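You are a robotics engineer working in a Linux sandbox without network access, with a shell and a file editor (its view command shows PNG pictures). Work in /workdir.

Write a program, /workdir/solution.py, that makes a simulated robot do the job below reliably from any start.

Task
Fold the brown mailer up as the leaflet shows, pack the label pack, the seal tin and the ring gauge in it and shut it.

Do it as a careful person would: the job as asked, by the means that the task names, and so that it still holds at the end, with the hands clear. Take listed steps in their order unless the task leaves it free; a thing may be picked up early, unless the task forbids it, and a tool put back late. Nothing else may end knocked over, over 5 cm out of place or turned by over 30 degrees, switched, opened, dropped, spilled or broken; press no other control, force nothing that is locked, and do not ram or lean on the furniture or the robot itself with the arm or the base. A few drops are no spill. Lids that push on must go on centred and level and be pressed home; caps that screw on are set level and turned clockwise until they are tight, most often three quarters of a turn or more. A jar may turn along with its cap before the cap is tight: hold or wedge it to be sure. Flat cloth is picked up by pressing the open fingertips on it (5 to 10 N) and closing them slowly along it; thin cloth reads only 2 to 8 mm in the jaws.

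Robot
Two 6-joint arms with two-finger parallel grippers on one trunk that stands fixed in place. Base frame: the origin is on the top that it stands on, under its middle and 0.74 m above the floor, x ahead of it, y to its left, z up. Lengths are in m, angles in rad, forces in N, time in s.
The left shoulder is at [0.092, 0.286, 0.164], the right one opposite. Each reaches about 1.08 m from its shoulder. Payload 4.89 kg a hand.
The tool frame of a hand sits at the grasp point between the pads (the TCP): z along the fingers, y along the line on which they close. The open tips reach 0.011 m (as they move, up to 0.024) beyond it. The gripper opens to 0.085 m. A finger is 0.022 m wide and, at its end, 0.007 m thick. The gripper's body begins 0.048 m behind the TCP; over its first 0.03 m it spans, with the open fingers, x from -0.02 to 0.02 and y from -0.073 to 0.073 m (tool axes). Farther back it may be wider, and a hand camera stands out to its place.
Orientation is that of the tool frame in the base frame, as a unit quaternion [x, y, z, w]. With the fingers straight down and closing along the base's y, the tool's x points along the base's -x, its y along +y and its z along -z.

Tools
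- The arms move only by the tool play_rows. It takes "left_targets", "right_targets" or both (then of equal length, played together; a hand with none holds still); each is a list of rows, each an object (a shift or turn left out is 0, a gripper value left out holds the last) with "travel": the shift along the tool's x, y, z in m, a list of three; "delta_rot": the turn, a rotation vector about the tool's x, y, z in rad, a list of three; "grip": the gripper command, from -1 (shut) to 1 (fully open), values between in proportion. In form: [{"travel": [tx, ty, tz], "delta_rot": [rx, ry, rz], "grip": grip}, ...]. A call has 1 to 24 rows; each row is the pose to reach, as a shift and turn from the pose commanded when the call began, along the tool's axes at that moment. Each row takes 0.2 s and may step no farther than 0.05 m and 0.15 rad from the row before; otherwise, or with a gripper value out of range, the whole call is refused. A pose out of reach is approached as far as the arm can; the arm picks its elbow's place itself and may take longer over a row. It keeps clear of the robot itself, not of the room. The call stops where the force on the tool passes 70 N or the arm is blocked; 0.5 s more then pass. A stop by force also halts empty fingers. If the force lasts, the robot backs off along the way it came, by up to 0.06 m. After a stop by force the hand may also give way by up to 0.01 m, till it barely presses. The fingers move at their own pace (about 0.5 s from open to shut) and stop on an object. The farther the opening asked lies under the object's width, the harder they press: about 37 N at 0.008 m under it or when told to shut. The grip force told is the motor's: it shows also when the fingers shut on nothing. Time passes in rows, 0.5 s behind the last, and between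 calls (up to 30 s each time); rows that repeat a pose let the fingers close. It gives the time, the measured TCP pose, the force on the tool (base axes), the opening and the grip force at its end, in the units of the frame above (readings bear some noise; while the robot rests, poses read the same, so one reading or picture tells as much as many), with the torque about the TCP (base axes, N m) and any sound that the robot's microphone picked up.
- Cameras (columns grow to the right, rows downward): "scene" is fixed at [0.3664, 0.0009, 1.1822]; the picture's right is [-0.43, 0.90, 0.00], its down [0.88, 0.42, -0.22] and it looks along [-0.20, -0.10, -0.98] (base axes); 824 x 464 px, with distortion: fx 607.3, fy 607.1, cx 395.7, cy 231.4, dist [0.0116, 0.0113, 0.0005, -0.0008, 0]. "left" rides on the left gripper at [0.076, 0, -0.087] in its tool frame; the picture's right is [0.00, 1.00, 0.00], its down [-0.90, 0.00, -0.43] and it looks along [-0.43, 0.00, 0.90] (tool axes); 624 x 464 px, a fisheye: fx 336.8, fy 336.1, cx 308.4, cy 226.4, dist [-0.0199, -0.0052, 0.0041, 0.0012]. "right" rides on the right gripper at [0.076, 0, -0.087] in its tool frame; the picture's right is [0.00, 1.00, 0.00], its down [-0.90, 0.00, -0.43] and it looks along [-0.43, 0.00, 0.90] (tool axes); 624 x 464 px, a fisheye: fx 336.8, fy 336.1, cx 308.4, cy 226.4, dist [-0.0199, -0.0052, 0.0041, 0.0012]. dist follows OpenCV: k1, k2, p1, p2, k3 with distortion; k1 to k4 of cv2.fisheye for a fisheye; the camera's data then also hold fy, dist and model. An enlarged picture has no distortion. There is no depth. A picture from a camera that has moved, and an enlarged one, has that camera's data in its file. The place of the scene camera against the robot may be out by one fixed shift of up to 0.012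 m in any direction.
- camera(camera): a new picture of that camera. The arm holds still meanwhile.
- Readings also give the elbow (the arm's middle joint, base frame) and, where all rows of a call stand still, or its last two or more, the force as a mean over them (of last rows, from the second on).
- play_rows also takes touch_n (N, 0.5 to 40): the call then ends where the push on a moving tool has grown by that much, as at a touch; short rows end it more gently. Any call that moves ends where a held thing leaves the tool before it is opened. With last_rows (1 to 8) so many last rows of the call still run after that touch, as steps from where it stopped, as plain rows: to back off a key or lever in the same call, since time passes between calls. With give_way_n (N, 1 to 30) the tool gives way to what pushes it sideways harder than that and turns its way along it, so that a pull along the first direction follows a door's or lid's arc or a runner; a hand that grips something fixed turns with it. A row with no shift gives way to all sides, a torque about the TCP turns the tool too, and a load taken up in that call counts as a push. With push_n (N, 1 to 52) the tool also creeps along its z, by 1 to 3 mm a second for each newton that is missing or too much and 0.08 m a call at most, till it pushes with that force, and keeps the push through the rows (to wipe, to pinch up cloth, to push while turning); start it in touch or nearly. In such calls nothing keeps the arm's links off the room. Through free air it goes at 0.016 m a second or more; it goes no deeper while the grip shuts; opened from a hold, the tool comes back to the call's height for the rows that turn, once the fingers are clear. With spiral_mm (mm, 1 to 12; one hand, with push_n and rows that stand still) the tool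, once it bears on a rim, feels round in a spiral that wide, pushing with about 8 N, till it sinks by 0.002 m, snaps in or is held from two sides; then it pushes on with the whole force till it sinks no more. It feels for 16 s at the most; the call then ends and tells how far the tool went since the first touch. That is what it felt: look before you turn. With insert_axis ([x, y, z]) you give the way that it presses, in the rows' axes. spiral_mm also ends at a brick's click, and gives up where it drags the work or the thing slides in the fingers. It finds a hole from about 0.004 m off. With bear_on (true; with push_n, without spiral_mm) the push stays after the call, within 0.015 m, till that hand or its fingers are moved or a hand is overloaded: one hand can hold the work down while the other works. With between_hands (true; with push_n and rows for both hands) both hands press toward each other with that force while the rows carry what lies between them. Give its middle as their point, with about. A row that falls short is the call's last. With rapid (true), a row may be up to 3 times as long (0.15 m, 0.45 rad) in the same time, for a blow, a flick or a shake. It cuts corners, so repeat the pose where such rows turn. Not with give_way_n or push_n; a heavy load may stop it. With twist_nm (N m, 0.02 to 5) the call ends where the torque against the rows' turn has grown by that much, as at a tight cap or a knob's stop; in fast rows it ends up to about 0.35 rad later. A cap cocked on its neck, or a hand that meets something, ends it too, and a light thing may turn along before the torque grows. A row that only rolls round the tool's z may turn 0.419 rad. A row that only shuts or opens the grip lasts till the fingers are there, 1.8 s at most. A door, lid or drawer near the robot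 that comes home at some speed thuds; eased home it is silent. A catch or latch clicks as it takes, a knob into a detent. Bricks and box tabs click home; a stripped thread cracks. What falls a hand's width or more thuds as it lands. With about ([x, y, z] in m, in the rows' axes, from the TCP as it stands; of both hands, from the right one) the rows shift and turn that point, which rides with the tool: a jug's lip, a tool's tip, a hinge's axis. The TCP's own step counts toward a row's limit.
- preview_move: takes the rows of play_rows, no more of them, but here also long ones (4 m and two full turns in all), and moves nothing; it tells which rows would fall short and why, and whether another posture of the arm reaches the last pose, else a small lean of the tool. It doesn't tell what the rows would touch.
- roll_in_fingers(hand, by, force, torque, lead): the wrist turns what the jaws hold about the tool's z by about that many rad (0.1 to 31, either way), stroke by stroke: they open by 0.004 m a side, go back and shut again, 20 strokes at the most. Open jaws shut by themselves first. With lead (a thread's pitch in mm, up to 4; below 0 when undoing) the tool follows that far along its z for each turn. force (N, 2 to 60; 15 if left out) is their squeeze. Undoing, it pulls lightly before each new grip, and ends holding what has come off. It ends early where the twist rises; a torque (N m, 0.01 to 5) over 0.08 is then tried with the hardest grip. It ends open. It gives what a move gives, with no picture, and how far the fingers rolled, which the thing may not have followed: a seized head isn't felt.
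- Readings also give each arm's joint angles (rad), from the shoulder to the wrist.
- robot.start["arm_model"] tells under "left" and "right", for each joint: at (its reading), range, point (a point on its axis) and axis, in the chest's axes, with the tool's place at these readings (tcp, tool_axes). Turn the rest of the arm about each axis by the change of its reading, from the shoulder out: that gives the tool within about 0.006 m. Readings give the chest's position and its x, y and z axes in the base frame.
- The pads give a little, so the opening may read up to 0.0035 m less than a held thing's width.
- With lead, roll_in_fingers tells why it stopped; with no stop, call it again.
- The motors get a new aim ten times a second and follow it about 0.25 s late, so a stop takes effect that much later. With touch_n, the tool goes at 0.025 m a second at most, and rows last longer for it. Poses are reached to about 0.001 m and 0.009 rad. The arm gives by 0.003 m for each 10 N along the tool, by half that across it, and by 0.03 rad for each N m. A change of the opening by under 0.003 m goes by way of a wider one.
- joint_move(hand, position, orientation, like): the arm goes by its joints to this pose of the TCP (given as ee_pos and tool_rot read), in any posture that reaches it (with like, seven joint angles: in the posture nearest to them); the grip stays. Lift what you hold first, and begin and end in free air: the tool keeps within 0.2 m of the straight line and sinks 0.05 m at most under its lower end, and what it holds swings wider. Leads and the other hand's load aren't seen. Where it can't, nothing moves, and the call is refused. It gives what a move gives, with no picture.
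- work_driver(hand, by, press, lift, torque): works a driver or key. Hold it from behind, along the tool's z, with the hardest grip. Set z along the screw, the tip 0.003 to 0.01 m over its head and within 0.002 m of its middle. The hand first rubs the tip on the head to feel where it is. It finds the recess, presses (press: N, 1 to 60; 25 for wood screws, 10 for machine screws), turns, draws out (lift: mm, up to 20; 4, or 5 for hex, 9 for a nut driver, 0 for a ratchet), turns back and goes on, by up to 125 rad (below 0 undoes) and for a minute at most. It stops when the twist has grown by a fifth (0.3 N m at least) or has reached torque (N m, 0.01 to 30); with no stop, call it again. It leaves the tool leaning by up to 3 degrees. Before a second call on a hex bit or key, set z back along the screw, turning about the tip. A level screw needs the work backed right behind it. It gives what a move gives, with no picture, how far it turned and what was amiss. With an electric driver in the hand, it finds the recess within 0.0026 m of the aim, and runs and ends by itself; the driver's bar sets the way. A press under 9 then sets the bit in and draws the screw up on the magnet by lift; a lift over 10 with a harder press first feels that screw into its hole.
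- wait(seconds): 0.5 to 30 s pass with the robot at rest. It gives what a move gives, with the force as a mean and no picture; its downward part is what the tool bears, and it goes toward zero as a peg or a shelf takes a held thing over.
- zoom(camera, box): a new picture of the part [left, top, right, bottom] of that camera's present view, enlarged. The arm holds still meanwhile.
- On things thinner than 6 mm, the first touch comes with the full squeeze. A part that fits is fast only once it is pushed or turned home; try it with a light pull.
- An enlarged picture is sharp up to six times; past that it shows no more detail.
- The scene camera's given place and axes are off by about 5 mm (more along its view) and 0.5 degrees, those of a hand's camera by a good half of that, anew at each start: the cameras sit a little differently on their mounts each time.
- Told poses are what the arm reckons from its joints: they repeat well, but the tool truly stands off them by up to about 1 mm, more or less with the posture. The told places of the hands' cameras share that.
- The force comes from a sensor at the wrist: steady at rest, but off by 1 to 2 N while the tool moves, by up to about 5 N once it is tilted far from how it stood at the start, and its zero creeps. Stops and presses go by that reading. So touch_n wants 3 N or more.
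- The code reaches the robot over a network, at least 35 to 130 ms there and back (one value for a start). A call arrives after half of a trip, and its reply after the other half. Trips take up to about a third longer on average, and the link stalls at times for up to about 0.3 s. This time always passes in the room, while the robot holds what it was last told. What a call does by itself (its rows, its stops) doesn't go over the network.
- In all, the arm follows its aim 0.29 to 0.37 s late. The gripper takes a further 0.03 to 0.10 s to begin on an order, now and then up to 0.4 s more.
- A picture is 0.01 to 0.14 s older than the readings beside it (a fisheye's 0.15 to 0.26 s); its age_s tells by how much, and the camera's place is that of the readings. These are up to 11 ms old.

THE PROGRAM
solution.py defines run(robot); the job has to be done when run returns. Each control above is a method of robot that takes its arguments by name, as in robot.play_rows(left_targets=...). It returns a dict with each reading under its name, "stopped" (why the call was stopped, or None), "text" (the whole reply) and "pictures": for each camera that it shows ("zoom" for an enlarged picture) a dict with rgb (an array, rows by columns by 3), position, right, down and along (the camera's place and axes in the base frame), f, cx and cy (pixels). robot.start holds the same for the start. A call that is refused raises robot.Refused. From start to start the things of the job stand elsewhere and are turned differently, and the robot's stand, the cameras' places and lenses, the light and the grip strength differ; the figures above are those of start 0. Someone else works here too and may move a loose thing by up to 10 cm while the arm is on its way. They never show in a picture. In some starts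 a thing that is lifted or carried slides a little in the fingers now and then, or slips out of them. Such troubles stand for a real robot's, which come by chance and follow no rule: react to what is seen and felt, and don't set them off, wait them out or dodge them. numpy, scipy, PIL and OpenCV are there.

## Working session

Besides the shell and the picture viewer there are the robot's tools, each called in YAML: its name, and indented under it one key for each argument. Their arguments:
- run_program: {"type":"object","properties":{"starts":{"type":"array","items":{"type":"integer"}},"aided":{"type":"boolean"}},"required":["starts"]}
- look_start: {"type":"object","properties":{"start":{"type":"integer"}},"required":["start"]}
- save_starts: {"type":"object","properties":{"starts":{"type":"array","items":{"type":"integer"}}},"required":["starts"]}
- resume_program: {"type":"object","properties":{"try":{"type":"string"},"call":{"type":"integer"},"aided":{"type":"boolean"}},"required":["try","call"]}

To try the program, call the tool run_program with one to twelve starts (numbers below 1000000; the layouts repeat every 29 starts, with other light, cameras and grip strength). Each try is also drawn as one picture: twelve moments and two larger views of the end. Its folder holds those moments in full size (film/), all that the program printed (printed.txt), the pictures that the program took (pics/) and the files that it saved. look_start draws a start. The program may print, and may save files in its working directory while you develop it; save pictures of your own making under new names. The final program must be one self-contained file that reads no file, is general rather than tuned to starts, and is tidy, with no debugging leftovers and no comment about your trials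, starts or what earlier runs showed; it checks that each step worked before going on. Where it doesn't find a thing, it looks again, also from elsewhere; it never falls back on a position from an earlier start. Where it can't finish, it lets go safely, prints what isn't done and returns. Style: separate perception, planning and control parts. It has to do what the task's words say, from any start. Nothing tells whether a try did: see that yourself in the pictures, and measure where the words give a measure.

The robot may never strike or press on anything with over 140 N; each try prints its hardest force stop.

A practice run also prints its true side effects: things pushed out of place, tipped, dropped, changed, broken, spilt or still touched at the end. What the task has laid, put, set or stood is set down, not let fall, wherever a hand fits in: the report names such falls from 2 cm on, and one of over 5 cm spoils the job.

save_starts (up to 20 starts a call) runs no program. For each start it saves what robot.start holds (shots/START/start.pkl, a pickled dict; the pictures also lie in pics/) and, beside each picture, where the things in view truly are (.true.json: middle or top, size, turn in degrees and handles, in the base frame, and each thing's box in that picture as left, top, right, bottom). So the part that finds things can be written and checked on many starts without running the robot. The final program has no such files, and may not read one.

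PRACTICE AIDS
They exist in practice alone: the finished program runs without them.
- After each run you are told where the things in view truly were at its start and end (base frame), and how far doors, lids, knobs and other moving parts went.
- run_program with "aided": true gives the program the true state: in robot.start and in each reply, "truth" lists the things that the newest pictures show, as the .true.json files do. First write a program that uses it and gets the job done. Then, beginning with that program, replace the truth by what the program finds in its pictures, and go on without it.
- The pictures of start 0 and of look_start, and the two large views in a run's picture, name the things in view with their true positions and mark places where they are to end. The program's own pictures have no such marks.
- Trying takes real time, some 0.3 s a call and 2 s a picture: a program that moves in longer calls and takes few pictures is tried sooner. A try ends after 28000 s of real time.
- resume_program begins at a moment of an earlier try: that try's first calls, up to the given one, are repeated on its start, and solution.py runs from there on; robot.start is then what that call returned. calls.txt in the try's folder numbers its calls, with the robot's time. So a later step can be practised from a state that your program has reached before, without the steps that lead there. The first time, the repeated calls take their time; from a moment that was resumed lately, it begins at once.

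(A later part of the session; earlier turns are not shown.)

```bash
cd /workdir && cat src/c_plan.py src/d_control.py
```

```text
# ======================================================================================
# Planning
# ======================================================================================

ROOMY = 6.0  # more slack than this is no better
# One pose of a stroke: the tool's rotations to choose from (box frame), the TCP's place and an extra
# cost for each, the opening, the creases' angles then, and the panels that the fingers may touch.
Key = namedtuple('Key', 'rotations places cost opening angles touching')


def segment_gaps(a, b, c, d):
    """Distances between the segments a-b and c-d."""
    def dot(p, q):
        return np.einsum('...i,...i', p, q)
    u, v, w = b - a, d - c, a - c
    uu, uv, vv, uw, vw = dot(u, u), dot(u, v), dot(v, v), dot(u, w), dot(v, w)
    s = np.clip((uv * vw - vv * uw) / np.maximum(uu * vv - uv * uv, 1e-6), 0, 1)
    t = np.clip((uv * s + vw) / np.maximum(vv, 1e-6), 0, 1)
    s = np.clip((uv * t - uw) / np.maximum(uu, 1e-6), 0, 1)
    return np.linalg.norm(w + s[..., None] * u - t[..., None] * v, axis=-1)


def capsule_gap(mine, theirs):
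    gaps = segment_gaps(mine[0][:, :, None], mine[1][:, :, None], theirs[0][:, None], theirs[1][:, None])
    return (gaps - mine[2][:, None] - theirs[2]).min((1, 2))


def robot_slack(world, hand, points, with_other):
    """Room to spare between an arm and the rest of the robot."""
    starts, ends, radii = mine = arm_capsules(points)
    i, j = OWN_PAIRS
    own = segment_gaps(starts[:, i], ends[:, i], starts[:, j], ends[:, j]) - radii[i] - radii[j]
    theirs = arm_capsules(arm_points(OTHER[hand], world.joints[OTHER[hand]]))
    if with_other:
        theirs = theirs[0].reshape(1, -1, 3), theirs[1].reshape(1, -1, 3), np.tile(theirs[2], len(theirs[0]))
    else:
        theirs = theirs[0][:1, :1], theirs[1][:1, :1], theirs[2][:1]
    return 0.5 * np.min([own.min(1) - 43, capsule_gap(mine, MAST) - 10, capsule_gap(mine, theirs) - 20], 0)


def room_slack(world, points, opening, angles, touching):
    """Room to spare between an arm and the card, the table and the loose things."""
    spheres = hand_spheres(opening)
    from_tip = tip_reach(opening) - spheres[:, 2]
    axes = np.stack([points['x'], points['y'], points['z']], 1)
    wrist = [points['wrist2'], points['wrist1'], (points['wrist2'] + points['wrist3']) / 2,
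             (points['wrist1'] + points['wrist2']) / 2]
    wrist += [points['wrist1'] - back * points['fore'] for back in (55, 110, 165, 220)]
    centres = np.concatenate([spheres[:, :3] @ axes + points['tcp'][:, None], np.stack(wrist, 1)], 1)
    centres = centres.astype(np.float32)
    from_tip = np.append(from_tip, [300] * len(wrist))
    reach = np.append(spheres[:, 3], [48] * len(wrist)) + np.clip(0.1 * from_tip - 4, -2, 8)
    fingers = from_tip < (75 if 'deep' in touching else 40)
    over_table = (centres[..., 0] < world.table_edge + 15 + reach) & ~(fingers & ('table' in touching))
    gaps = np.where(over_table, centres[..., 2], np.inf)
    for name, thing in world.things.items():
        beside = np.linalg.norm(centres[..., :2] - thing.place, axis=-1) - thing.radius
        gap = np.hypot(np.maximum(beside, 0), np.maximum(centres[..., 2] - thing.height, 0))
        gaps = np.minimum(gaps, np.where(fingers & (name in touching), np.inf, gap))
    if world.box is not None:
        limit = (reach + 27).astype(np.float32)
        for name, frame in panel_frames(angles).items():
            back = np.linalg.inv(world.box @ frame).astype(np.float32)
            off = abs(centres @ back[2, :3] + (back[2, 3] - np.float32(CARD / 2)))
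            near = np.nonzero((off < limit) & ~(fingers & (name in touching)))
            normals, offsets = EDGES[name]
            beside = (normals @ back[:2, :3] @ centres[near].T + (normals @ back[:2, 3] - offsets)[:, None]).max(0)
            gaps[near] = np.minimum(gaps[near], np.hypot(np.maximum(beside, 0), off[near]) - CARD / 2)
    return np.minimum((gaps - reach).min(1), 25)


def slack(world, hand, joints, opening, angles=None, touching=(), with_other=True):
    """Room to spare for rows of joint angles; below 0 is too near."""
    points = arm_points(hand, joints)
    room = robot_slack(world, hand, points, with_other)
    free = room > 0
    if free.any():
        points = {name: value[free] for name, value in points.items()}
        room[free] = np.minimum(room[free], room_slack(world, points, opening, angles or world.angles, touching))
    return room


def leaning(leans, rolls):
    """Rotations of a downward tool: its wrist leans towards each (X, Y), its x axis points at each roll."""
    rotations = [turn((-y, x, 0), 1) @ turn(UP, roll) for x, y in leans for roll in rolls]
    return np.array(rotations) @ np.diag([1.0, -1, -1])


LEANS = [(x, y) for x in range(-70, 71, 10) for y in range(-70, 71, 10) if np.hypot(x, y) < 73]
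ANY_WAY = leaning(LEANS, range(0, 360, 15))


def lean_cost(rotations, lean, weight):
    """Grows as the tool's axis strays from the given lean; weight is the cost at about 30 degrees."""
    return weight * 7.5 * (1 - rotations[:, :, 2] @ leaning([lean], [0])[0][:, 2])


def tip_places(rotations, point, normal, gap=0.0):
    """TCP places at which the shut fingertips stand by gap off a surface, their middle over point."""
    depth = -np.einsum('i,nij,kj->nk', normal, rotations, SHUT_TIP - (0, 0, 24)).min(1)
    return point + (depth + gap)[:, None] * normal - 24 * rotations[:, :, 2]


def plan_stroke(world, hand, keys, with_other=True):
    """The cheapest smooth chain of poses through the keys: its cost and the poses in the base frame."""
    best, last, layers = np.zeros(1), world.joints[hand][None], []
    for number, key in enumerate(keys):
        poses = world.box @ pose(key.rotations, key.places)
        joints, room = joints_for(hand, poses)
        moves = (joints ** 2).sum(1)[:, None] + (last ** 2).sum(1) - 2 * joints @ last.T
        if layers:
            alike = poses[:, :3, :3].reshape(-1, 9) @ layers[-1][0][:, :3, :3].reshape(-1, 9).T
            steps = best + 25 * moves + 1e6 * ((moves > 1.5) | (alike < 1 + 2 * np.cos(np.radians(19))))
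        else:
            steps = best + 0.3 * moves
        total = steps.min(1) + key.cost + 100 * np.clip(0.25 - room, 0, None) ** 2
        chosen = np.flatnonzero((room > 0.04) & (total < 1e5) & (key.cost < 30))
        spare = slack(world, hand, joints[chosen], key.opening, {**world.angles, **key.angles},
                      key.touching, with_other) if len(chosen) else np.zeros(0)
        chosen, spare = chosen[spare > 0], spare[spare > 0]
        if not len(chosen):
            raise Failed(f'the {hand} hand has no room at pose {number + 1} of {len(keys)}')
        best, last = total[chosen] + 0.3 * np.clip(ROOMY - spare, 0, None) ** 2, joints[chosen]
        layers.append((poses[chosen], steps[chosen].argmin(1)))
    index, chain = best.argmin(), []
    for poses, came_from in reversed(layers):
        chain.insert(0, poses[index])
        index = came_from[index]
    return best.min(), chain


def plan_fixed(hand, key, panel, scenes, with_other=True):
    """The best of a key's poses for a hand that stays with a panel through the scenes (worlds).
    Returns its cost and its pose in each scene."""
    on_panel = np.linalg.inv(panel_frames(scenes[0].angles)[panel]) @ pose(key.rotations, key.places)
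    chosen, cost, last = np.argsort(key.cost), np.array(key.cost, float), None
    for scene in scenes:
        joints, room = joints_for(hand, scene.frame(panel) @ on_panel[chosen])
        moves = ((joints - (scene.joints[hand] if last is None else last)) ** 2).sum(1)
        cost[chosen] += 100 * np.clip(0.25 - room, 0, None) ** 2 + (0.3 * moves if last is None else 0)
        usable = np.flatnonzero((room > 0.04) & ((moves < 4) | (last is None)))[:2000]
        spare = slack(scene, hand, joints[usable], key.opening, None, key.touching, with_other)
        cost[chosen[usable]] += 0.3 * np.clip(ROOMY - spare, 0, None) ** 2
        chosen, last = chosen[usable[spare > 0]], joints[usable[spare > 0]]
        if not len(chosen):
            raise Failed(f'the {hand} hand has no room at the {panel}')
    best = chosen[cost[chosen].argmin()]
    return cost[best], [scene.frame(panel) @ on_panel[best] for scene in scenes]


def plan_travel(world, hand, goal, opening):
    """A way through free air from where the arm is to a pose: legs of (poses, slack along them)."""
    start = tool_poses(hand, world.joints[hand])[0]
    random = np.random.default_rng(0)
    stops = [start, goal]
    for end in (start, goal):
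        stops += [shifted(end, UP * rise - end[:3, 2] * back)
                  for rise in (0, 25, 70, 150, 260) for back in (0, 25, 70, 150) if rise or back]
        stops += [shifted(end, random.normal(0, spread, 3) + UP * spread / 2) for spread in (25, 70) * 25]
    for share in random.random(80):
        stop = between(start, goal, share)
        stops.append(pose(turn(random.normal(0, 1, 3), 15) @ stop[:3, :3],
                          stop[:3, 3] + random.normal((80, 0, 140), 90)))
    joints, room = joints_for(hand, np.array(stops))
    joints[0] = world.joints[hand]
    spare = slack(world, hand, joints, opening)
    usable = np.flatnonzero(((room > 0.04) & (spare > 3)) | (np.arange(len(stops)) < 2))
    joints, spare, places = joints[usable], spare[usable], np.array(stops)[usable, :3, 3]
    lengths = (np.linalg.norm(places[:, None] - places, axis=-1)
               + 120 * np.linalg.norm(joints[:, None] - joints, axis=-1))
    costs, legs = lengths + 60, {}
    for _ in range(400):
        before, route = dijkstra(costs, indices=0, return_predecessors=True)[1], [1]
        while route[0] > 0:
            route.insert(0, before[route[0]])
        if route[0] < 0:
            break
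        fresh = [leg for leg in zip(route, route[1:]) if leg not in legs]
        if not fresh:
            return [legs[leg] for leg in zip(route, route[1:])]
        for i, j in fresh:
            shares = np.linspace(0, 1, int(lengths[i, j] / 6) + 2)
            along = joints[i] + shares[:, None] * (joints[j] - joints[i])
            room = slack(world, hand, along, opening)
            # Keep well clear, except close to an end that is itself tight.
            wanted = np.minimum(min(spare[i], 8) - 0.7 + 0.06 * lengths[i, j] * shares,
                                min(spare[j], 8) - 0.7 + 0.06 * lengths[i, j] * (1 - shares))
            legs[i, j] = tool_poses(hand, along), room
            if (room < np.minimum(wanted, 8)).any():
                # Legs that pass the same spot are likely to fail too.
                spot = legs[i, j][0][room.argmin(), :3, 3]
                costs += (costs > 0) * 120 * np.exp(-(segment_gaps(places[:, None], places, spot, spot) / 35) ** 2)
                costs[i, j] = costs[j, i] = 0
    raise Failed(f'the {hand} hand finds no way')

# ======================================================================================
# Control
# ======================================================================================

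ROW_TIME = 0.2


class Arms:
    """Moves the hands along poses in the base frame and keeps the world's arms up to date."""

    def __init__(self, robot, world):
        self.robot, self.world, self.reading = robot, world, {}
        self.note(robot.start)
        self.aim = {hand: self.pose(hand) for hand in HANDS}
        self.asked = dict(world.opening)

    def note(self, reply):
        self.reading = {**{k: v for k, v in self.reading.items() if 'mean' not in k}, **reply}
        for hand in HANDS:
            self.world.joints[hand] = np.delete(self.reading[f'{hand}_joint angles'], 2)
            self.world.opening[hand] = np.clip(1000 * self.reading[f'{hand}_grip_width'], 0, MAX_OPENING)
        return reply

    def pose(self, hand):
        return pose(Rotation.from_quat(self.reading[f'{hand}_tool_rot']).as_matrix(),
                    1000 * np.array(self.reading[f'{hand}_ee_pos']))

    def force(self, hand):
        return np.array(self.reading.get(f'{hand}_mean force', self.reading[f'{hand}_ft_force']))

    def wait(self, seconds):
        self.note(self.robot.wait(seconds=seconds))

    def settle(self, hand):
        """Make the robot's commanded pose the known one; only in free air."""
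        here = self.pose(hand)
        self.note(self.robot.joint_move(hand=hand, position=(here[:3, 3] / 1000).tolist(),
                                        orientation=Rotation.from_matrix(here[:3, :3]).as_quat().tolist(),
                                        like=list(self.reading[f'{hand}_joint angles'])))
        self.aim[hand] = here

    def play(self, hand, rows):
        """Play rows of (pose, opening). A force stop or a row that falls short is a failure; card that
        slides off the fingers ends a call too, and then the rest is played (grips are checked elsewhere)."""
        while rows:
            batch, back = rows[:24], np.linalg.inv(self.aim[hand])
            targets = [{'travel': ((back @ frame)[:3, 3] / 1000).tolist(),
                        'delta_rot': Rotation.from_matrix((back @ frame)[:3, :3]).as_rotvec().tolist(),
                        'grip': float(np.clip(2 * opening / MAX_OPENING - 1, -1, 1))} for frame, opening in batch]
            reply = self.note(self.robot.play_rows(**{f'{hand}_targets': targets}))
            self.aim[hand], self.asked[hand] = batch[-1]
            stopped, other = reply['stopped'], OTHER[hand]
            if stopped:
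                kept, self.aim = self.aim[other], {each: self.pose(each) for each in HANDS}
                row = re.search(r'row (\d+)', stopped)
                if 'held thing' not in stopped:
                    raise Failed(f'the {hand} hand was stopped: {stopped}')
                if apart(kept, self.aim[other])[0] > 1:
                    self.move(other, [kept], 10)
                done = int(row[1]) if row else len(batch)
                rows = self.rows((self.aim[hand], batch[done - 1][1]), [batch[done - 1]], 60) + rows[done:]
            elif 'short' in reply['text'] or apart(self.pose(hand), self.aim[hand])[0] > 25:
                self.aim[hand] = self.pose(hand)
                raise Failed(f'the {hand} arm fell short of its way')
            else:
                rows = rows[24:]

    def rows(self, start, stops, speed):
        """Rows that lead from start through the stops, all (pose, opening), at a speed in mm/s."""
        rows = []
        for (a, opening_a), (b, opening_b) in zip([start] + stops, stops):
            distance, angle = apart(a, b)
            count = int(np.ceil(max(distance / speed / ROW_TIME, angle / min(0.14, 0.003 * speed), 1e-3)))
            rows += [(between(a, b, k / count), opening_a + (opening_b - opening_a) * k / count)
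                     for k in range(1, count + 1)]
        return rows

    def move(self, hand, stops, speed=60, stay=0):
        """Go through poses or (pose, opening) pairs in straight lines, then stay for some rows."""
        pairs = []
        for stop in stops:
            pairs.append(stop if isinstance(stop, tuple) else (stop, pairs[-1][1] if pairs else self.asked[hand]))
        self.play(hand, self.rows((self.aim[hand], self.asked[hand]), pairs, speed) + pairs[-1:] * stay)

    def nudge(self, hand, by, speed=60, stay=0):
        self.move(hand, [shifted(self.aim[hand], by)], speed, stay)

    def grip(self, hand, opening):
        self.play(hand, [(self.aim[hand], opening)] * 2)

    def travel(self, hand, goal, opening=None):
        """Go through free air to a pose, slowly where there is little room."""
        now = self.world.opening[hand]
        if opening is not None and opening < now - 2:
            self.grip(hand, opening)
        legs = plan_travel(self.world, hand, goal, max(self.world.opening[hand], opening or 0))
        width = self.asked[hand] if opening is None else opening
        rows, last = [], self.aim[hand]
        for poses, spare in legs:
            for k in range(1, len(poses)):
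                distance, angle = apart(last, poses[min(k + 1, len(poses) - 1)])
                share = np.clip(spare[max(0, k - 4):k + 12].min() / 22, 0.3, 1)
                if k == len(poses) - 1 or distance > 44 * share or angle > 0.135 * share ** 0.5:
                    rows += self.rows((last, width), [(poses[k], width)], 240)
                    last = poses[k]
            rows.append(rows[-1])
        self.play(hand, rows[:-1] + [(goal, width)] * 2)

    def press(self, hand, direction, newtons, unloaded, most=14):
        """Creep along a direction until the hand pushes with this force; returns the way gone, or None."""
        gone = 0.0
        while True:
            missing = newtons + (self.force(hand) - unloaded) @ direction
            if missing < 0.15 * newtons:
                return gone
            if gone >= most:
                return None
            step = float(np.clip(missing / 2.8, 0.8, 5))
            self.nudge(hand, direction * step, speed=10, stay=2)
            gone += step

    def push(self, hand, direction, newtons, unloaded, most=14):
        gone = self.press(hand, direction, newtons, unloaded, most)
        if gone is None:
            raise Failed(f'the {hand} hand feels nothing where the card should be')
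        return gone
```

```bash
cd /workdir && cat src/e_skills.py
```

```text
# ======================================================================================
# The job
# ======================================================================================

TIP_CLEAR = 0.3      # a fingertip that catches a flat edge stays this far above the table
SIDE_TILT = 56
OVERFOLD = 146       # from here a crease springs back to about a right angle


def family(crease):
    """A panel and all that hangs on it."""
    names = [crease]
    for name, panel in PANELS.items():
        if panel.parent in names:
            names.append(name)
    return tuple(names)


def push_key(world, crease, angle, spot, gap=0.0, lean=(0, 0), also=None):
    """The shut fingertips on the outer face of a flap folded to angle; spot is on the flat blank."""
    angles = {**(also or {}), crease: angle}
    frame = panel_frames({**world.angles, **angles})[crease]
    normal = -frame[:3, 2]
    along = ANY_WAY.transpose(0, 2, 1) @ normal
    give = 2.5 * along ** 2 @ (0.4, 1.0, 0.3)
    places = tip_places(ANY_WAY, apply(frame, (*spot, 0)), normal, gap or -give)
    cost = 60 * np.clip(0.3 + along[:, 2], 0, None) ** 2 + along[:, 1] ** 2 + lean_cost(ANY_WAY, lean, 0.5)
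    return Key(ANY_WAY, places, cost, 0, angles, family(crease) + (PANELS[crease].parent,))


def lift_keys(world, crease, edge, outward, folds):
    """An upright fingertip that bears on a flap's free edge and takes it up along its arc."""
    outward = np.array([*outward, 0.0]) / np.hypot(*outward)
    across = np.cross(UP, outward)[:2]
    heading = np.degrees(np.arctan2(outward[1], outward[0]))
    rotations = leaning([across * lean for lean in range(-20, 21, 5)], (heading, heading + 180))
    level = tip_places(rotations, UP * TIP_CLEAR, UP) + 11 * outward
    keys = []
    for fold in folds:
        frame = panel_frames({**world.angles, crease: fold})[crease]
        sink = np.interp(fold, (36, 60, 90), (0, 12, 18))
        point = apply(frame, (*edge, 0))
        if fold > 90:
            point = point - frame[:3, :3] @ PANELS[crease].out * sink
        else:
            point = point - UP * sink
        keys.append(Key(rotations, level + point, lean_cost(rotations, (0, 0), 8), 0, {crease: fold},
                        family(crease) + ('table',)))
    return keys


def edge_key(world, crease, angle, edge, gap=0.0, overlap=16):
    """The side of the shut fingers against the free edge of a flap that stands off the table."""
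    frame = panel_frames({**world.angles, crease: angle})[crease]
    away = PANELS[crease].out
    along = abs(ANY_WAY.transpose(0, 2, 1) @ away)
    half = np.maximum(along[:, :2] @ (11, 5.7), along[:, :2] @ (7, 12.7)) - 1.5 * along[:, 1] ** 2
    places = apply(frame, (*edge, 0)) + (half + gap)[:, None] * away - (24 - overlap) * ANY_WAY[:, :, 2]
    cost = lean_cost(ANY_WAY, 10 * away[:2], 2) + 60 * np.clip(ANY_WAY[:, :, 2] @ away, 0, None) ** 2
    return Key(ANY_WAY, places, cost, 0, {crease: angle}, family(crease))


def roll_keys(world, side):
    """The fingers raise a side wall, open, roll it over the ears and squeeze it upright.
    The leading finger pushes; the trailing one ends outside and keeps the outer wall up."""
    sign, outer = SIDES[side], f'{side} outer wall'
    touching = family(outer) + (f'{side} front ear', f'{side} back ear')

    def key(fold, roll, along, opening, thick, beyond=0, lean=0):
        """A spot of the leading finger (thick: from its pad; beyond: from its tip) on the inner wall."""
        first = min(0.8 * roll, 90)
        angles = {outer: fold, f'{side} wall top': first, f'{side} inner wall': roll - first}
        spot = apply(panel_frames(angles)[f'{side} inner wall'], (sign * (167.1 + along), -2, 0))
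        rotations = leaning([(sign * lean, y) for y in range(-25, 1, 5)], (90, 270))
        outward = rotations[:, :, 1] * np.sign(sign * rotations[:, :1, 1])
        opening = 95.5 - abs(spot[0]) if opening is None else opening
        places = (spot + (opening / 2 + thick) * outward + (beyond - tip_reach(opening)) * rotations[:, :, 2]
                  + np.outer(11 * abs(rotations[:, 2, 0]), UP) * (beyond == 0))
        return Key(rotations, places, lean_cost(rotations, (sign * lean, -5), 3), opening, angles,
                   touching + ('deep',) * (roll > 130))
    start = world.angles[outer]
    keys = [key(start, 0, 64, 0, 30, 28, 15)._replace(touching=())]
    keys += [key(fold, 0, 64, opening, 10.5, 26, lean) for fold, opening, lean in zip(
        np.linspace(start, 90, 7), (0, 0, 0, 16, 32, 48, 64), (15, 15, 15, 10, 5, 0, 0))]
    keys += [key(90, roll, along, 64, thick) for roll, along, thick in (
        (20, 44, 10), (40, 44, 6), (65, 45, 5), (90, 47, 3), (105, 48, 0))]
    return keys + [key(90, roll, along, None, 0) for roll, along in ((120, 49), (140, 52), (160, 55), (180, 54))]


class Job:
    def __init__(self, robot):
        self.world = World()
        self.arms = Arms(robot, self.world)
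        self.eyes = Eyes(robot, self.arms, self.world)
        self.holding = None

    def along(self, direction):
        """A direction of the box frame in the base frame."""
        return self.world.box[:3, :3] @ np.asarray(direction, float)

    def side_of(self, hand):
        """+1 for the arm on the box's right, -1 for the other."""
        return 1 if self.world.box[1, 0] * MIRROR[hand][1] > 0 else -1

    # ---- skills ----

    def plan_hold(self, hand, spot, lean, scenes, with_other=False):
        flat = [name for name, frame in panel_frames(scenes[0].angles).items() if frame[2, 2] > 0.99]
        places = tip_places(ANY_WAY, np.array([*spot, CARD]), UP)
        cost = lean_cost(ANY_WAY, lean, 3) + 30 * np.clip(0.8 + ANY_WAY[:, 2, 2], 0, None)
        return plan_fixed(hand, Key(ANY_WAY, places, cost, 0, {}, (*flat, 'table')), 'floor', scenes, with_other)[1][0]

    def sweep(self, crease, angles):
        return [self.world.imagine(angles={crease: angle}) for angle in angles]

    def hold(self, hand, at, newtons=24):
        """Press the blank on the table with the shut fingertips."""
        arms = self.arms
        arms.travel(hand, shifted(at, 14 * UP), 0)
        unloaded = arms.force(hand)
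        arms.move(hand, [shifted(at, 3 * UP)], 40)
        arms.move(hand, [shifted(at, -4 * UP)], 10, stay=2)
        arms.push(hand, -UP, newtons, unloaded)
        self.holding = hand, at

    def let_go(self):
        if self.holding:
            (hand, at), self.holding = self.holding, None
            self.arms.move(hand, [shifted(at, 2 * UP), shifted(at, 16 * UP)], 50)

    def feel_table(self, hand, at):
        """How far off the arm's height is at a pose just over the table; 0 if the table ends before it."""
        arms = self.arms
        arms.move(hand, [shifted(at, 2 * UP)], 40, stay=1)
        unloaded, sag = arms.force(hand), arms.aim[hand][2, 3] - arms.pose(hand)[2, 3]
        arms.move(hand, [shifted(at, -UP * (TIP_CLEAR + 1.2))], 4, stay=2)
        if arms.press(hand, -UP, 2.0, unloaded, 1.5) is None:
            return 0.0
        return sag + arms.pose(hand)[2, 3] + TIP_CLEAR - at[2, 3]

    def lift_edge(self, hand, poses, folds, inward, overhangs):
        """Take a flat flap up by its edge. On the table the fingertip has only 2 mm of the edge and soon slips,
        so it just starts the crease, and then takes the edge again where that now stands off the table."""
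        arms = self.arms
        before = shifted(poses[0], -9 * inward)
        arms.travel(hand, shifted(before, 12 * UP), 0)
        unloaded = arms.force(hand)
        low = UP * (-9 if overhangs else self.feel_table(hand, before)); self.log('table', low)
        arms.move(hand, [shifted(before, low + 0.3 * UP), shifted(poses[0], low + inward)], 14, stay=2)
        bite = 1 + arms.push(hand, inward, 12 if overhangs else 15, unloaded); self.log('edge', round(bite, 1))
        if not overhangs:
            start = [shifted(at, low + inward * bite) for at, fold in zip(poses, folds) if 0 < fold < 32]
            arms.move(hand, start, 60); self.log('start')
            arms.move(hand, [shifted(before, UP * (start[-1][2, 3] - before[2, 3])), shifted(before, 6 * UP)], 70); self.log('drop')
            low += 1.5 * UP
            arms.move(hand, [shifted(before, low), shifted(poses[0], low + bite * inward)], 25)
            bite += arms.push(hand, inward, 12, unloaded); self.log('edge', round(bite, 1))
        arms.move(hand, [shifted(at, inward * bite * np.interp(fold, (25, 60), (1, 0))
                                 + UP * np.interp(fold, (0, 15, 30, 60), (low[2], min(low[2], -3), -5, 0)))
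                         for at, fold in zip(poses[1:], folds[1:])], 50); self.log('lifted')

    def plan_pinch(self, hand, panel, scenes, spots, with_other=True):
        """The fingers either side of the front wall or the tuck flap, from its free edge."""
        sign, frame = self.side_of(hand), panel_frames(scenes[0].angles)[panel]
        depth, crease = (-88, 'front wall') if panel == 'front wall' else (262, 'back wall')
        upright = leaning([(x, 0) for x in range(-40, 41, 10)], (0, 180))
        rotations = np.tile(frame[:3, :3] @ folded(crease, -90)[:3, :3] @ upright, (len(spots), 1, 1))
        tips = np.repeat(apply(frame, [(sign * x, depth, CARD / 2) for x in spots]), len(upright), 0)
        cost = np.tile(lean_cost(upright, (0, 0), 1), len(spots))
        key = Key(rotations, tips - 24 * rotations[:, :, 2], cost, 20, {}, (panel,))
        return plan_fixed(hand, key, panel, scenes, with_other)[1]

    def pinch(self, hand, at, opening=36):
        arms = self.arms
        arms.travel(hand, shifted(at, -52 * at[:3, 2]), opening)
        arms.move(hand, [at], 80)
        arms.grip(hand, 0); self.log('pinch', self.world.opening[hand])

    def unpinch(self, hand):
        self.arms.grip(hand, 30)
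        self.arms.nudge(hand, -52 * self.arms.aim[hand][:3, 2], 120)

    def stroke(self, hand, approach, push, retreat, stay=0, newtons=0):
        """Push a flap through the keys, and on downwards till it resists with some force;
        keep it there for a while and let it spring back."""
        arms = self.arms
        poses = plan_stroke(self.world, hand, [approach._replace(touching=())] + push + retreat)[1]
        arms.travel(hand, poses[0], 0)
        arms.move(hand, poses[1:1 + len(push)], 55, stay=2)
        if newtons:
            unloaded = arms.force(hand) - 2.5 * UP
            arms.nudge(hand, -6 * UP, 10, stay=2)
            for _ in range(2):
                self.log('pressed', arms.press(hand, -UP, newtons, unloaded, 5))
                arms.wait(stay / 2)
        elif stay:
            arms.wait(stay)
        self.log('over')
        arms.move(hand, poses[1 + len(push):], 70); self.log('rest')

    def hold_side(self, hand, scenes, with_other=False):
        sign = self.side_of(hand)
        self.hold(hand, self.plan_hold(hand, (182 * sign, 0), (10 * sign, -20), scenes, with_other), 28)

    # ---- steps ----

    def start_front(self, worker, top=135):
        world, arms, holder, sign = self.world, self.arms, OTHER[worker], self.side_of(worker)
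        crease = 'front wall'
        self.hold(holder, self.plan_hold(holder, (0, 25), (-15 * sign, 25), self.sweep(crease, (0, top))), 28)
        spot, folds = (30 * sign, -106), (0, 8, 18, 28, 38, 48, 60)
        lift = lift_keys(world, crease, (spot[0], -123), (0, -1), folds)
        push = [push_key(world, crease, a, spot) for a in np.linspace(72, top, 6)]
        back = [push_key(world, crease, a, spot, gap) for a, gap in ((110, 0), (90, 0), (72, 0), (62, 12))]
        poses = plan_stroke(world, worker, lift + push + back)[1]
        overhangs = min(apply(world.box, (spot[0] + x, -123, 0))[0] for x in (-13, 13)) > world.table_edge + 12
        self.lift_edge(worker, poses[:len(lift)], folds, self.along((0, 1, 0)), overhangs)
        arms.move(worker, poses[len(lift):], 55)
        world.angles[crease] = rest_angle(top, held=False); self.log('rest')
        self.let_go()

    def start_back(self, worker, goal, tilt=66):
        """Slide the mailer to its place and start the back crease: one hand keeps the back wall flat
        while the other tips the floor up."""
        world, arms, holder, sign = self.world, self.arms, OTHER[worker], self.side_of(worker)
        front, rest = world.angles['front wall'], rest_angle(tilt)
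        scenes = [world.imagine(goal @ folded('back wall', -a), {'back wall': a, 'front wall': front - 0.3 * a})
                  for a in np.linspace(0, tilt, 7)]
        first, *poses = self.plan_pinch(worker, 'front wall', [world] + scenes, (60,), False)
        self.pinch(worker, first)
        arms.move(worker, [shifted(poses[0], 0.5 * UP)], 70)
        world.box = goal; self.log('slid')
        swept = world.imagine(joints={worker: joints_for(worker, np.array(poses))[0]})
        self.hold(holder, self.plan_hold(holder, (-55 * sign, 104), (-20 * sign, 10), [swept], True), 28)
        arms.move(worker, poses[1:], 60)
        arms.wait(4); self.log('tipped'); snap(self)
        arms.move(worker, poses[-2:2:-1], 60)
        self.let_go()
        arms.nudge(holder, self.along((-130 * sign, 0, 100)), 120)
        arms.move(worker, poses[2::-1], 60); self.log('down')
        world.angles['back wall'] = rest - 3
        away = shifted(poses[0], -48 * poses[0][:3, 2])
        world.joints[worker] = joints_for(worker, np.array([poses[0], away]))[0]
        self.hold_side(holder, self.sweep('back wall', (rest, 90, 120, OVERFOLD)), True)
        self.unpinch(worker); self.log('rest')

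    def overfold_back(self, worker):
        world, sign, crease = self.world, self.side_of(worker), 'back wall'
        start, top = world.angles[crease], OVERFOLD

        def at_edge(angle, gap=0.0, overlap=16):
            return edge_key(world, crease, angle, (99 * sign, 223), gap, overlap)

        def on_face(angle, x, y, gap=0.0):
            return push_key(world, crease, angle, (x * sign, y), gap)
        self.stroke(worker, at_edge(start, 18, 32),
                    [at_edge(a, 0, overlap) for a, overlap in zip(np.linspace(start, 92, 6), (26, 20, 16, 16, 16, 16))]
                    + [on_face(104, 85, 195), on_face(116, 60, 145), on_face(127, 40, 112), on_face(137, 40, 113)],
                    [on_face(135, 40, 110), on_face(115, 50, 125), on_face(100, 60, 150), on_face(84, 70, 180, 14)], 10, 10)
        world.angles[crease] = rest_angle(top)

    def overfold_front(self, worker):
        world, crease, spot = self.world, 'front wall', (20 * self.side_of(worker), -110)
        start = world.angles[crease]
        self.stroke(worker, push_key(world, crease, start - 4, spot, 12),
                    [push_key(world, crease, a, spot) for a in np.linspace(start, 137, 8)],
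                    [push_key(world, crease, a, spot, gap) for a, gap in ((135, 0), (118, 0), (100, 0), (82, 0), (78, 12))], 10, 10)
        world.angles[crease] = rest_angle(OVERFOLD)

    def overfold(self, worker, crease, spot, top, stay=8):
        world, start = self.world, self.world.angles[crease]

        def key(angle, gap=0.0):
            return push_key(world, crease, angle, spot, gap)
        rest = rest_angle(top)
        self.stroke(worker, key(start, 14), [key(a) for a in np.linspace(start, top, int((top - start) / 12) + 2)],
                    [key(a) for a in np.linspace(top, rest, 5)[1:]] + [key(rest - 5, 12)], stay)
        world.angles[crease] = rest

    def fold_ear(self, worker, end):
        sign = self.side_of(worker)
        self.overfold(worker, f"{'right' if sign > 0 else 'left'} {end} ear",
                      (130 * sign, 69 * (1 if end == 'back' else -1)), 154, 6)

    def park(self, hand):
        place = apply(self.world.box, (0, 0, 0)) * (1, 0, 0) + np.array([40, 400, 220]) * MIRROR[hand]
        rotations = leaning([(0, 0)], range(0, 360, 15))
        joints, room = joints_for(hand, pose(rotations, place))
        best = (abs(joints[:, 5] - np.clip(self.world.joints[hand][5], -1.5, 1.5)) + 9 * (room < 0.1)).argmin()
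        self.arms.travel(hand, pose(rotations[best], place))

    def start_side(self, hand, side):
        """Start a side wall's crease by tipping the box sideways on it."""
        world, arms, crease = self.world, self.arms, f'{side} outer wall'
        upright = world.imagine(angles={'front wall': 89})
        tilts = np.linspace(0, SIDE_TILT, 6)
        poses = self.plan_pinch(hand, 'front wall', [upright.tipped(crease, a) for a in tilts], (-45, -30, 30, 45))
        poses = [shifted(at, UP * a / 18) for at, a in zip(poses, tilts)]
        self.pinch(hand, poses[0])
        arms.move(hand, poses[1:], 60)
        arms.wait(4); self.log('tipped')
        arms.move(hand, poses[-2::-1], 60)
        world.angles.update({'front wall': 86, crease: rest_angle(SIDE_TILT) - 4})
        self.unpinch(hand); self.log('rest')

    def roll_side(self, worker, side):
        world, arms, holder, sign = self.world, self.arms, OTHER[worker], SIDES[side]
        upright = world.imagine(angles={'back wall': 91})
        keys = roll_keys(upright, side)
        poses = plan_stroke(upright, worker, keys, with_other=False)[1]
        swept = upright.imagine(joints={worker: joints_for(worker, np.array(poses))[0]})
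        held, found = self.plan_pinch(holder, 'tuck flap', [swept, world], (0, 20, 40))
        self.pinch(holder, found, 76)
        arms.move(holder, [between(found, held, 0.5), held], 40, stay=1)
        world.angles.update(upright.angles); self.log('upright')
        arms.travel(worker, poses[0], keys[0].opening)
        stops = [(at, key.opening) for at, key in zip(poses, keys)]
        for stop in stops[1:5]:
            arms.move(worker, [stop], 50); self.log('step')
        arms.move(worker, stops[5:-4], 50)
        for stop in stops[-4:]:
            arms.move(worker, [stop], 50); self.log('step')
        arms.grip(worker, 0); self.log('pinch', world.opening[worker])
        arms.nudge(worker, -3 * UP, 8, stay=2); self.log('down'); snap(self)
        arms.grip(worker, 26); self.log('open')
        world.angles.update(keys[-1].angles)
        arms.nudge(worker, -75 * arms.aim[worker][:3, 2], 100)
        self.unpinch(holder); self.log('rest')
```

```bash
cd /workdir && cat src/y_dev.py dev/r1.py dev/B dev/R dev/F dev/cam.py dev/m.py
```

```text
np.set_printoptions(precision=1, suppress=True, linewidth=200)
Thing = namedtuple('Thing', 'place radius height yaw')
TRUTH = {}
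class Spy:
    def __init__(s, robot): s.r = robot; s.start = s.see(robot.start); s.n = 0; s.Refused = robot.Refused
    def see(s, r):
        t = r.get('truth')
        if t:
            s.seen = []
            for th in (t['things'] if isinstance(t, dict) else t): TRUTH[th['name']] = th; s.seen.append(th['name'])
        return r
    def __getattr__(s, name):
        def call(**k):
            s.n += 1; r = s.see(getattr(s.r, name)(**k))
            x = [l for l in r['text'].split('\n') if not l.startswith(('left_', 'right_', 'time', 'chest', 'taken', 'left joints allow', 'right joints allow', 'pictures', 'stops so far'))]
            if any(x) and name not in ('zoom', 'camera'): print('  #', s.n, name, ' | '.join(x)[:200])
            return r
        return call
def short(n): return ''.join(w[0] for w in n.split()) if n != 'lid' else 'lid'
def true_angles(): return {n: TRUTH['brown mailer ' + n]['now'] for n in PANELS if 'brown mailer ' + n in TRUTH and 'now' in TRUTH['brown mailer ' + n]}
class Eyes:
    def __init__(s, robot, arms, world): s.robot, s.arms, s.world = robot, arms, world
    def box(s):
        m = TRUTH['brown mailer']; s.world.box = flat_pose(m['centre'][0] * 1000, m['centre'][1] * 1000, m['yaw'])
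    def angles(s): s.world.angles.update(true_angles())
    def things(s):
        for n, r in (('label pack', 50), ('seal tin', 27), ('ring gauge', 27)):
            if n in TRUTH: s.world.things[n] = Thing(np.array(TRUTH[n]['centre'][:2]) * 1000, r, 17, TRUTH[n]['yaw'])
LAST = {}
def log(job, tag, *more):
    a = job.arms; B = job.world.box; m = TRUTH['brown mailer']
    ch = {short(n): round(v) for n, v in true_angles().items() if abs(v - LAST.get(n, 0)) > 1.5}
    LAST.update({n: v for n, v in true_angles().items() if short(n) in ch})
    if 'brown mailer tuck flap' in a.robot.seen and tag.startswith('lift'): more += ('t',)
    if tag in ('edge', 'table', 'start'):
        h = OTHER[job.holding[0]]; more += (apply(np.linalg.inv(B) @ a.pose(h), (0, 0, 24)),)
    off = apply(np.linalg.inv(B), np.array(m['centre']) * 1000)
    F = [np.round(B[:3, :3].T @ a.force(h)).astype(int).tolist() for h in HANDS]
    print(f"{a.robot.n} {a.reading['time']:.0f}s {tag}", *more, 'F', *[str(f).replace(' ', '') for f in F], ' '.join(f'{k}={v}' for k, v in ch.items()),
          *(('box', np.round(off).astype(int), round(m['yaw'] - yaw_of(B)), m['tilt']) if np.abs(off - (0, 0, 2)).max() > 1.6 or m['tilt'] or abs(m['yaw'] - yaw_of(B)) > 1 else ()))
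Job.log = log
def snap(job, size=260, at=(0, 0, 60)):
    r = job.arms.robot
    if not hasattr(job, 'sc'): job.sc = r.start.get('pictures', {}).get('scene') or r.camera(camera='scene')['pictures']['scene']
    p = job.sc; d = apply(job.world.box, at) / 1000 - p['position']; z = d @ p['along']
    u = p['cx'] + p['f'] * (d @ p['right']) / z; v = p['cy'] + p['f'] * (d @ p['down']) / z; h = p['f'] * size / 1000 / z / 2
    r.zoom(camera='scene', box=[int(max(0, u - h * 1.77)), int(max(0, v - h)), int(min(824, u + h * 1.77)), int(min(464, v + h))])
def begin(robot, edge=400, angles=None):
    job = Job(Spy(robot)); job.world.table_edge = edge
    job.world.angles.update(angles or {}); job.eyes.box(); job.eyes.angles(); job.eyes.things()
    for h in HANDS: job.arms.settle(h)
    return job
def why(world, hand, joints, opening, angles, touching, with_other=True):
    p = arm_points(hand, joints); starts, ends, radii = mine = arm_capsules(p); i, j = OWN_PAIRS
    own = (segment_gaps(starts[:, i], ends[:, i], starts[:, j], ends[:, j]) - radii[i] - radii[j]).min(1)
    theirs = arm_capsules(arm_points(OTHER[hand], world.joints[OTHER[hand]]))
    c = {'own': (own - 43) / 2, 'mast': (capsule_gap(mine, MAST) - 10) / 2}
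    if with_other: c['other'] = (capsule_gap(mine, theirs) - 20) / 2
    global panel_frames
    keep, things, edge = panel_frames, world.things, world.table_edge
    frames = keep(angles)
    try:
        panel_frames = lambda a: {}; world.things = {}; c['table'] = room_slack(world, p, opening, angles, touching); world.table_edge = -1e9
        for n, t in things.items(): world.things = {n: t}; c[n] = room_slack(world, p, opening, angles, touching)
        world.things = {}
        for n in frames: panel_frames = lambda a: {n: frames[n]}; c[short(n)] = room_slack(world, p, opening, angles, touching)
    finally: panel_frames, world.things, world.table_edge = keep, things, edge
    return c
def tell(world, T):
    R = world.box[:3, :3].T @ T[:3, :3]; z = -R[:, 2]; t = np.degrees(np.arccos(z[2])); d = z[:2] / max(1e-6, np.hypot(*z[:2])) * t
    x = turn((-d[1], d[0], 0), -1) @ R[:, 0]
    return '(%d,%d|%d)' % (round(d[0]), round(d[1]), round(np.degrees(np.arctan2(x[1], x[0]))))
_plan_stroke = plan_stroke
def plan_stroke(world, hand, keys, with_other=True):
    try: c, poses = _plan_stroke(world, hand, keys, with_other)
    except Failed as e:
        if globals().get('WHY'):
            key = keys[int(str(e).split('pose ')[1].split()[0]) - 1]; T = world.box @ pose(key.rotations, key.places); q, room = joints_for(hand, T); ok = (room > 0.04) & (key.cost < 50)
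            print('  why', e, key.angles, 'reachable', ok.sum())
            if ok.any():
                c = why(world, hand, q[ok], key.opening, {**world.angles, **key.angles}, key.touching, with_other); m = np.min(list(c.values()), 0)
                for i in np.argsort(-m)[:3]: print('    ', tell(world, T[ok][i]), {k: round(float(v[i]), 1) for k, v in c.items() if v[i] < 3})
        raise
    if globals().get('WHY'): print('  plan', hand, round(c, 1), ' '.join(k for k, _ in itertools.groupby(tell(world, T) for T in poses)))
    return c, poses
_plan_travel = plan_travel
def plan_travel(world, hand, goal, opening):
    try: return _plan_travel(world, hand, goal, opening)
    except Failed:
        for n, q in (('from', world.joints[hand][None]), ('to', joints_for(hand, goal)[0])):
            print('  travel', n, np.round(np.degrees(q[0])), apply(np.linalg.inv(world.box) @ tool_poses(hand, q)[0], (0, 0, 24)), {k: round(float(v[0]), 1) for k, v in why(world, hand, q, opening, world.angles, ()).items() if v[0] < 8})
        raise
_plan_fixed = plan_fixed
def plan_fixed(hand, key, panel, scenes, with_other=True):
    try: c, poses = _plan_fixed(hand, key, panel, scenes, with_other)
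    except Failed as e:
        if globals().get('WHY'):
            on = np.linalg.inv(panel_frames(scenes[0].angles)[panel]) @ pose(key.rotations, key.places)
            for n, sc in enumerate(scenes):
                T = sc.frame(panel) @ on; q, room = joints_for(hand, T); ok = (room > 0.04) & (key.cost < 50)
                if not ok.any(): print('  scene', n, 'unreachable'); continue
                w = why(sc.imagine(joints={OTHER[hand]: np.atleast_2d(sc.joints[OTHER[hand]])[-1]}), hand, q[ok], key.opening, sc.angles, key.touching, with_other); m = np.min(list(w.values()), 0); i = m.argmax()
                print('  scene', n, (m > 0).sum(), tell(sc, T[ok][i]), {k: round(float(v[i]), 1) for k, v in w.items() if v[i] < 3})
        raise
    if globals().get('WHY'): print('  fixed', hand, panel, round(c, 1), tell(scenes[0], poses[0]), np.round(apply(np.linalg.inv(scenes[0].box) @ poses[0], (0, 0, 24))))
    return c, poses
import pickle, base64
def script(robot, steps, edge=400, stop=None):
    """steps: (name, function) pairs; STATE (embedded by dev/R) resumes at one of them"""
    fake, state = globals().get('FAKE'), globals().get('STATE')
    if state:
        state = pickle.loads(base64.b64decode(state)); job = Job(Spy(robot)); w, a = job.world, job.arms
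        for k, v in state['truth'].items(): TRUTH.setdefault(k, v)
        w.box, w.angles, w.table_edge, a.aim, a.asked, job.holding = [state[k] for k in ('box', 'angles', 'edge', 'aim', 'asked', 'holding')]
        job.eyes.things(); steps = steps[[n for n, _ in steps].index(state['name']):]
        if fake:
            for h in HANDS: robot.put(h, a.aim[h]); robot.state[h + '_grip_width'] = a.asked[h] / 1000
            a.note(robot.state)
    else: job = begin(robot, edge)
    w, a = job.world, job.arms
    def look():
        if not fake: job.eyes.box(); w.angles.update({n: v for n, v in true_angles().items() if 'brown mailer ' + n in a.robot.seen}); job.eyes.things()
    job.look = look
    try:
        for name, step in steps:
            if name == stop: break
            call = a.robot.n + (state['call'] if state else 0)
            if not fake: pickle.dump(dict(name=name, call=call, box=w.box, angles=w.angles, edge=w.table_edge, aim=a.aim, asked=a.asked, holding=job.holding, truth=TRUTH), open(f'state_{name}.pkl', 'wb'))
            print('== ', name, call); step(job)
    except Failed as e: print('FAILED', e)
    job.log('end')
def run(robot):
    script(robot, [
        ('front', lambda j: (j.start_front('right'), j.look())),
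        ('back', lambda j: j.start_back('right', flat_pose(362, -11, 90))),
        ('overback', lambda j: (j.overfold_back('right'), j.look())),
        ('overfront', lambda j: (j.overfold_front('right'), j.look())),
        ('ears1', lambda j: (j.fold_ear('right', 'back'), j.look(), j.fold_ear('right', 'front'), j.look())),
        ('ears2', lambda j: (j.let_go(), j.hold_side('right', [j.world]), j.fold_ear('left', 'front'), j.look(), j.fold_ear('left', 'back'), j.look(), j.let_go(), j.look(), snap(j))),
        ('tip1', lambda j: (j.park('left'), j.start_side('right', 'right'), j.look())),
        ('roll1', lambda j: (j.roll_side('left', 'right'), j.look())),
        ('tip2', lambda j: (j.park('right'), j.start_side('left', 'left'), j.look())),
        ('roll2', lambda j: (j.roll_side('right', 'left'), j.look())),
    ], stop=None)
#!/bin/bash
cd /workdir; cat src/a_model.py src/c_plan.py src/d_control.py src/e_skills.py src/y_dev.py "$@" > solution.py; python3 -m py_compile solution.py
#!/bin/bash
# R try stepname tail : build with the saved state of that step
cd /workdir; dev/B $3; f=$(find runs/$1* -name "state_$2.pkl" | head -1)
python3 -c "
import pickle,base64;d=open('$f','rb').read();print('call',pickle.loads(d)['call']);open('solution.py','a').write('STATE = %r\n'%base64.b64encode(d).decode())"
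#!/bin/bash
cd /workdir; python3 dev/fake.py "$@" 2>&1 | grep -v -E '^\s+(File|~|\^|raise|g\[|return|job\.|self\.|poses|cost|at =|try)|^Traceback|^    [a-z].*\(|F \[0,0,0\] \[0,0,0\]'
import numpy as np, cv2, json
def load(path):
    p=json.load(open(path[:-4]+'.json')); p['rgb']=cv2.imread(path)[:,:,::-1].copy(); return p
def project(p,P):
    P=np.asarray(P,float); d=P-np.asarray(p['position'])
    x=d@np.asarray(p['right']); y=d@np.asarray(p['down']); z=d@np.asarray(p['along'])
    f=p['f']; fy=p.get('fy',f); k=p.get('dist'); m=p.get('model')
    if m=='fisheye':
        r=np.hypot(x,y); th=np.arctan2(r,z); t2=th*th
        td=th*(1+k[0]*t2+k[1]*t2**2+k[2]*t2**3+k[3]*t2**4); s=td/np.maximum(r,1e-9)
        u,v=x*s,y*s
    else:
        u,v=x/z,y/z
        if k is not None:
            r2=u*u+v*v; g=1+k[0]*r2+k[1]*r2*r2+k[4]*r2**3
            u,v=u*g+2*k[2]*u*v+k[3]*(r2+2*u*u), v*g+k[2]*(r2+2*v*v)+2*k[3]*u*v
    return np.stack([f*u+p['cx'],fy*v+p['cy']],-1)
def rect(p,c,yaw,xr,yr,res,z=0.003):
    xs=np.arange(xr[0],xr[1],res); ys=np.arange(yr[1],yr[0],-res)
    X,Y=np.meshgrid(xs,ys); a=np.radians(yaw)
    P=np.stack([c[0]+np.cos(a)*X-np.sin(a)*Y,c[1]+np.sin(a)*X+np.cos(a)*Y,X*0+z],-1)
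    uv=project(p,P).astype(np.float32)
    return cv2.remap(p['rgb'],uv[...,0],uv[...,1],cv2.INTER_CUBIC)
#!/usr/bin/env python3
"""montage: m.py out cols width files..."""
import sys, cv2, numpy as np, os
out,cols,w=sys.argv[1],int(sys.argv[2]),int(sys.argv[3])
ims=[]
for f in sys.argv[4:]:
    im=cv2.imread(f); h=int(im.shape[0]*w/im.shape[1])
    im=cv2.resize(im,(w,h),interpolation=cv2.INTER_AREA if w<im.shape[1] else cv2.INTER_CUBIC)
    cv2.putText(im,os.path.basename(f)[:-4],(4,16),0,0.5,(0,0,0),3);cv2.putText(im,os.path.basename(f)[:-4],(4,16),0,0.5,(0,255,255),1)
    ims.append(im)
rows=[]
for i in range(0,len(ims),cols):
    r=ims[i:i+cols]; H=max(x.shape[0] for x in r)
    r=[np.pad(x,((0,H-x.shape[0]),(0,0),(0,0))) for x in r]
    while len(r)<cols: r.append(r[0]*0)
    rows.append(np.hstack(r))
cv2.imwrite(out,np.vstack(rows))
```

```bash
cd /workdir && ls runs/033_start6 runs/033_start6/* | head -80; tail -60 runs/033_start6/printed.txt; cat dev/fake.py; ls shots/6; cat shots/6/*scene.true.json 2>/dev/null | head -50 || ls pics
```

```text
runs/033_start6/calls.txt
runs/033_start6/film.png
runs/033_start6/printed.txt
runs/033_start6/solution.py
runs/033_start6/state_roll1.pkl
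runs/033_start6/state_roll2.pkl
runs/033_start6/state_tip2.pkl

runs/033_start6:
calls.txt
film
film.png
pics
printed.txt
solution.py
state_roll1.pkl
state_roll2.pkl
state_tip2.pkl

runs/033_start6/film:
00_271s.png
01_286s.png
02_286s.png
03_302s.png
04_319s.png
05_332s.png
06_332s.png
07_352s.png
08_372s.png
09_392s.png
10_392s.png
11_397s.png

runs/033_start6/pics:
163_scene.json
163_scene.png
164_zoom.json
164_zoom.png
198_zoom.json
198_zoom.png
==  roll1 107
3 303s pinch 2.9 F [0,0,0] [0,1,1] fw=86 bw=77 lfe=90 lbe=88 rfe=93 rbe=96 row=26
4 306s upright F [0,0,0] [-1,1,0] bw=91
6 310s step F [1,0,0] [-2,0,1] 
7 311s step F [1,0,0] [-1,0,1] row=36 rwt=2 riw=2
8 312s step F [1,0,0] [-1,0,0] row=45 rwt=4 riw=4
9 314s step F [1,0,0] [-1,0,0] row=54 rwt=6 riw=6
11 320s step F [1,1,3] [-3,1,3] rfe=91 row=88 rwt=98 riw=20
  # 12 play_rows stopped in row 2 (left hand): the held thing left the tool; the commanded pose is now the measured one
13 322s step F [0,0,2] [0,0,1] row=90 riw=38
14 323s step F [0,1,2] [-1,1,1] rbe=94 riw=61
15 324s step F [-2,0,11] [3,0,-1] rbe=90 rwt=73 riw=99 box [ 1 -1  2] 1 0
16 330s pinch 9.1 F [1,1,9] [1,1,0] riw=105
  # 17 play_rows heard: click, click
17 332s down F [0,1,15] [0,1,0] rwt=81 riw=99
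20 334s open F [0,0,0] [0,0,0] 
23 337s rest F [0,0,0] [0,0,-1] 
==  tip2 130
27 349s pinch 2.9 F [0,0,0] [0,1,0] fw=89
29 357s tipped F [1,-1,-1] [0,1,1]  box [-42   0  81] 0 56
32 363s rest F [0,0,0] [-1,1,0] low=26
==  roll2 139
35 370s pinch 2.9 F [0,0,0] [0,0,0] 
36 371s upright F [0,0,0] [-1,0,0] 
39 376s step F [0,0,0] [-1,1,0] 
40 377s step F [1,0,0] [-1,1,0] low=36 lwt=2 liw=2
41 378s step F [1,0,0] [-2,1,0] low=45 lwt=4 liw=3
42 380s step F [1,0,0] [-1,1,0] low=52 lwt=7 liw=7
44 386s step F [1,0,0] [-2,-1,3] low=88 lwt=98 liw=19
45 387s step F [-1,0,0] [0,0,1] low=90 liw=38
46 388s step F [0,0,0] [1,0,1] liw=58
47 389s step F [-2,0,0] [6,1,13] lwt=75 liw=96
48 390s pinch 9.1 F [-1,0,0] [0,1,12] lwt=72 liw=109
  # 49 play_rows heard: click, click
49 392s down F [-1,0,0] [-1,3,16] lwt=81 liw=99
51 394s open F [0,0,0] [-1,0,0] 
54 397s rest F [0,0,-1] [-2,-1,0] 
54 397s end F [0,0,-1] [-2,-1,0] 
"""kinematic stand-in for the robot, to try the planning offline"""
import pickle, json, time, sys
def load_solution():
    g={}; exec(compile(open('/workdir/solution.py').read(),'solution.py','exec'),g); return g
class Fake:
    class Refused(Exception): pass
    def __init__(s,g,start,box=None):
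        import numpy as np
        s.g=g; s.np=np; d=pickle.load(open(f'/workdir/shots/{start}/start.pkl','rb')); T={}
        for c in('scene','left','right'):
            for t in json.load(open(f'/workdir/shots/{start}/pics/000_{c}.true.json'))['things']: T[t['name']]=t
        T={k:v for k,v in T.items() if not k.startswith('brown mailer ')}
        if box: T['brown mailer'].update(centre=[box[0]/1000,box[1]/1000,.002],yaw=box[2])
        d['truth']=list(T.values()); s.start=d; s.state={k:v for k,v in d.items() if k!='pictures'}; s.state['text']=''; s.state['stopped']=None
        s.cmd={h:g['pose'](g['Rotation'].from_quat(d[h+'_tool_rot']).as_matrix(),1000*np.array(d[h+'_ee_pos'])) for h in g['HANDS']}
        s.trace=[]
        g['Arms'].press=lambda *a,**k:0.0
    def put(s,h,T):
        g=s.g; s.cmd[h]=T; q,room=g['joints_for'](h,T)
        if room[0]<0: print('   FAKE: out of range',h,q)
        s.state.update({h+'_ee_pos':(T[:3,3]/1000).tolist(),h+'_tool_rot':g['Rotation'].from_matrix(T[:3,:3]).as_quat().tolist(),h+'_joint angles':s.np.insert(q[0],2,0).tolist()})
    def play_rows(s,**k):
        g=s.g; np=s.np
        for h in g['HANDS']:
            rows=k.get(h+'_targets')
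            if rows:
                C=s.cmd[h]; prev=C
                for r in rows:
                    T=C@g['pose'](g['Rotation'].from_rotvec(r['delta_rot']).as_matrix(),1000*np.array(r['travel']))
                    d,a=g['apart'](prev,T); assert d<50 and a<0.15,(d,a); prev=T
                s.put(h,T); s.state[h+'_grip_width']=(rows[-1]['grip']+1)/2*0.085; s.state['time']+=0.2*len(rows)+0.7
        return dict(s.state)
    def joint_move(s,hand,position,orientation,like=None):
        s.put(hand,s.g['pose'](s.g['Rotation'].from_quat(orientation).as_matrix(),1000*s.np.array(position))); return dict(s.state)
    def wait(s,seconds): s.state['time']+=seconds; return dict(s.state)
    def zoom(s,**k): return dict(s.state)
    def camera(s,**k): return dict(s.state,pictures=s.start['pictures'])
if __name__=='__main__':
    g=load_solution(); t=time.time()
    box=[float(v) for v in sys.argv[2].split(',')] if len(sys.argv)>2 else None
    g['FAKE']=g['WHY']=True
    g['run'](Fake(g,int(sys.argv[1]),box)); print('cpu',round(time.time()-t,1))
pics
start.pkl
```

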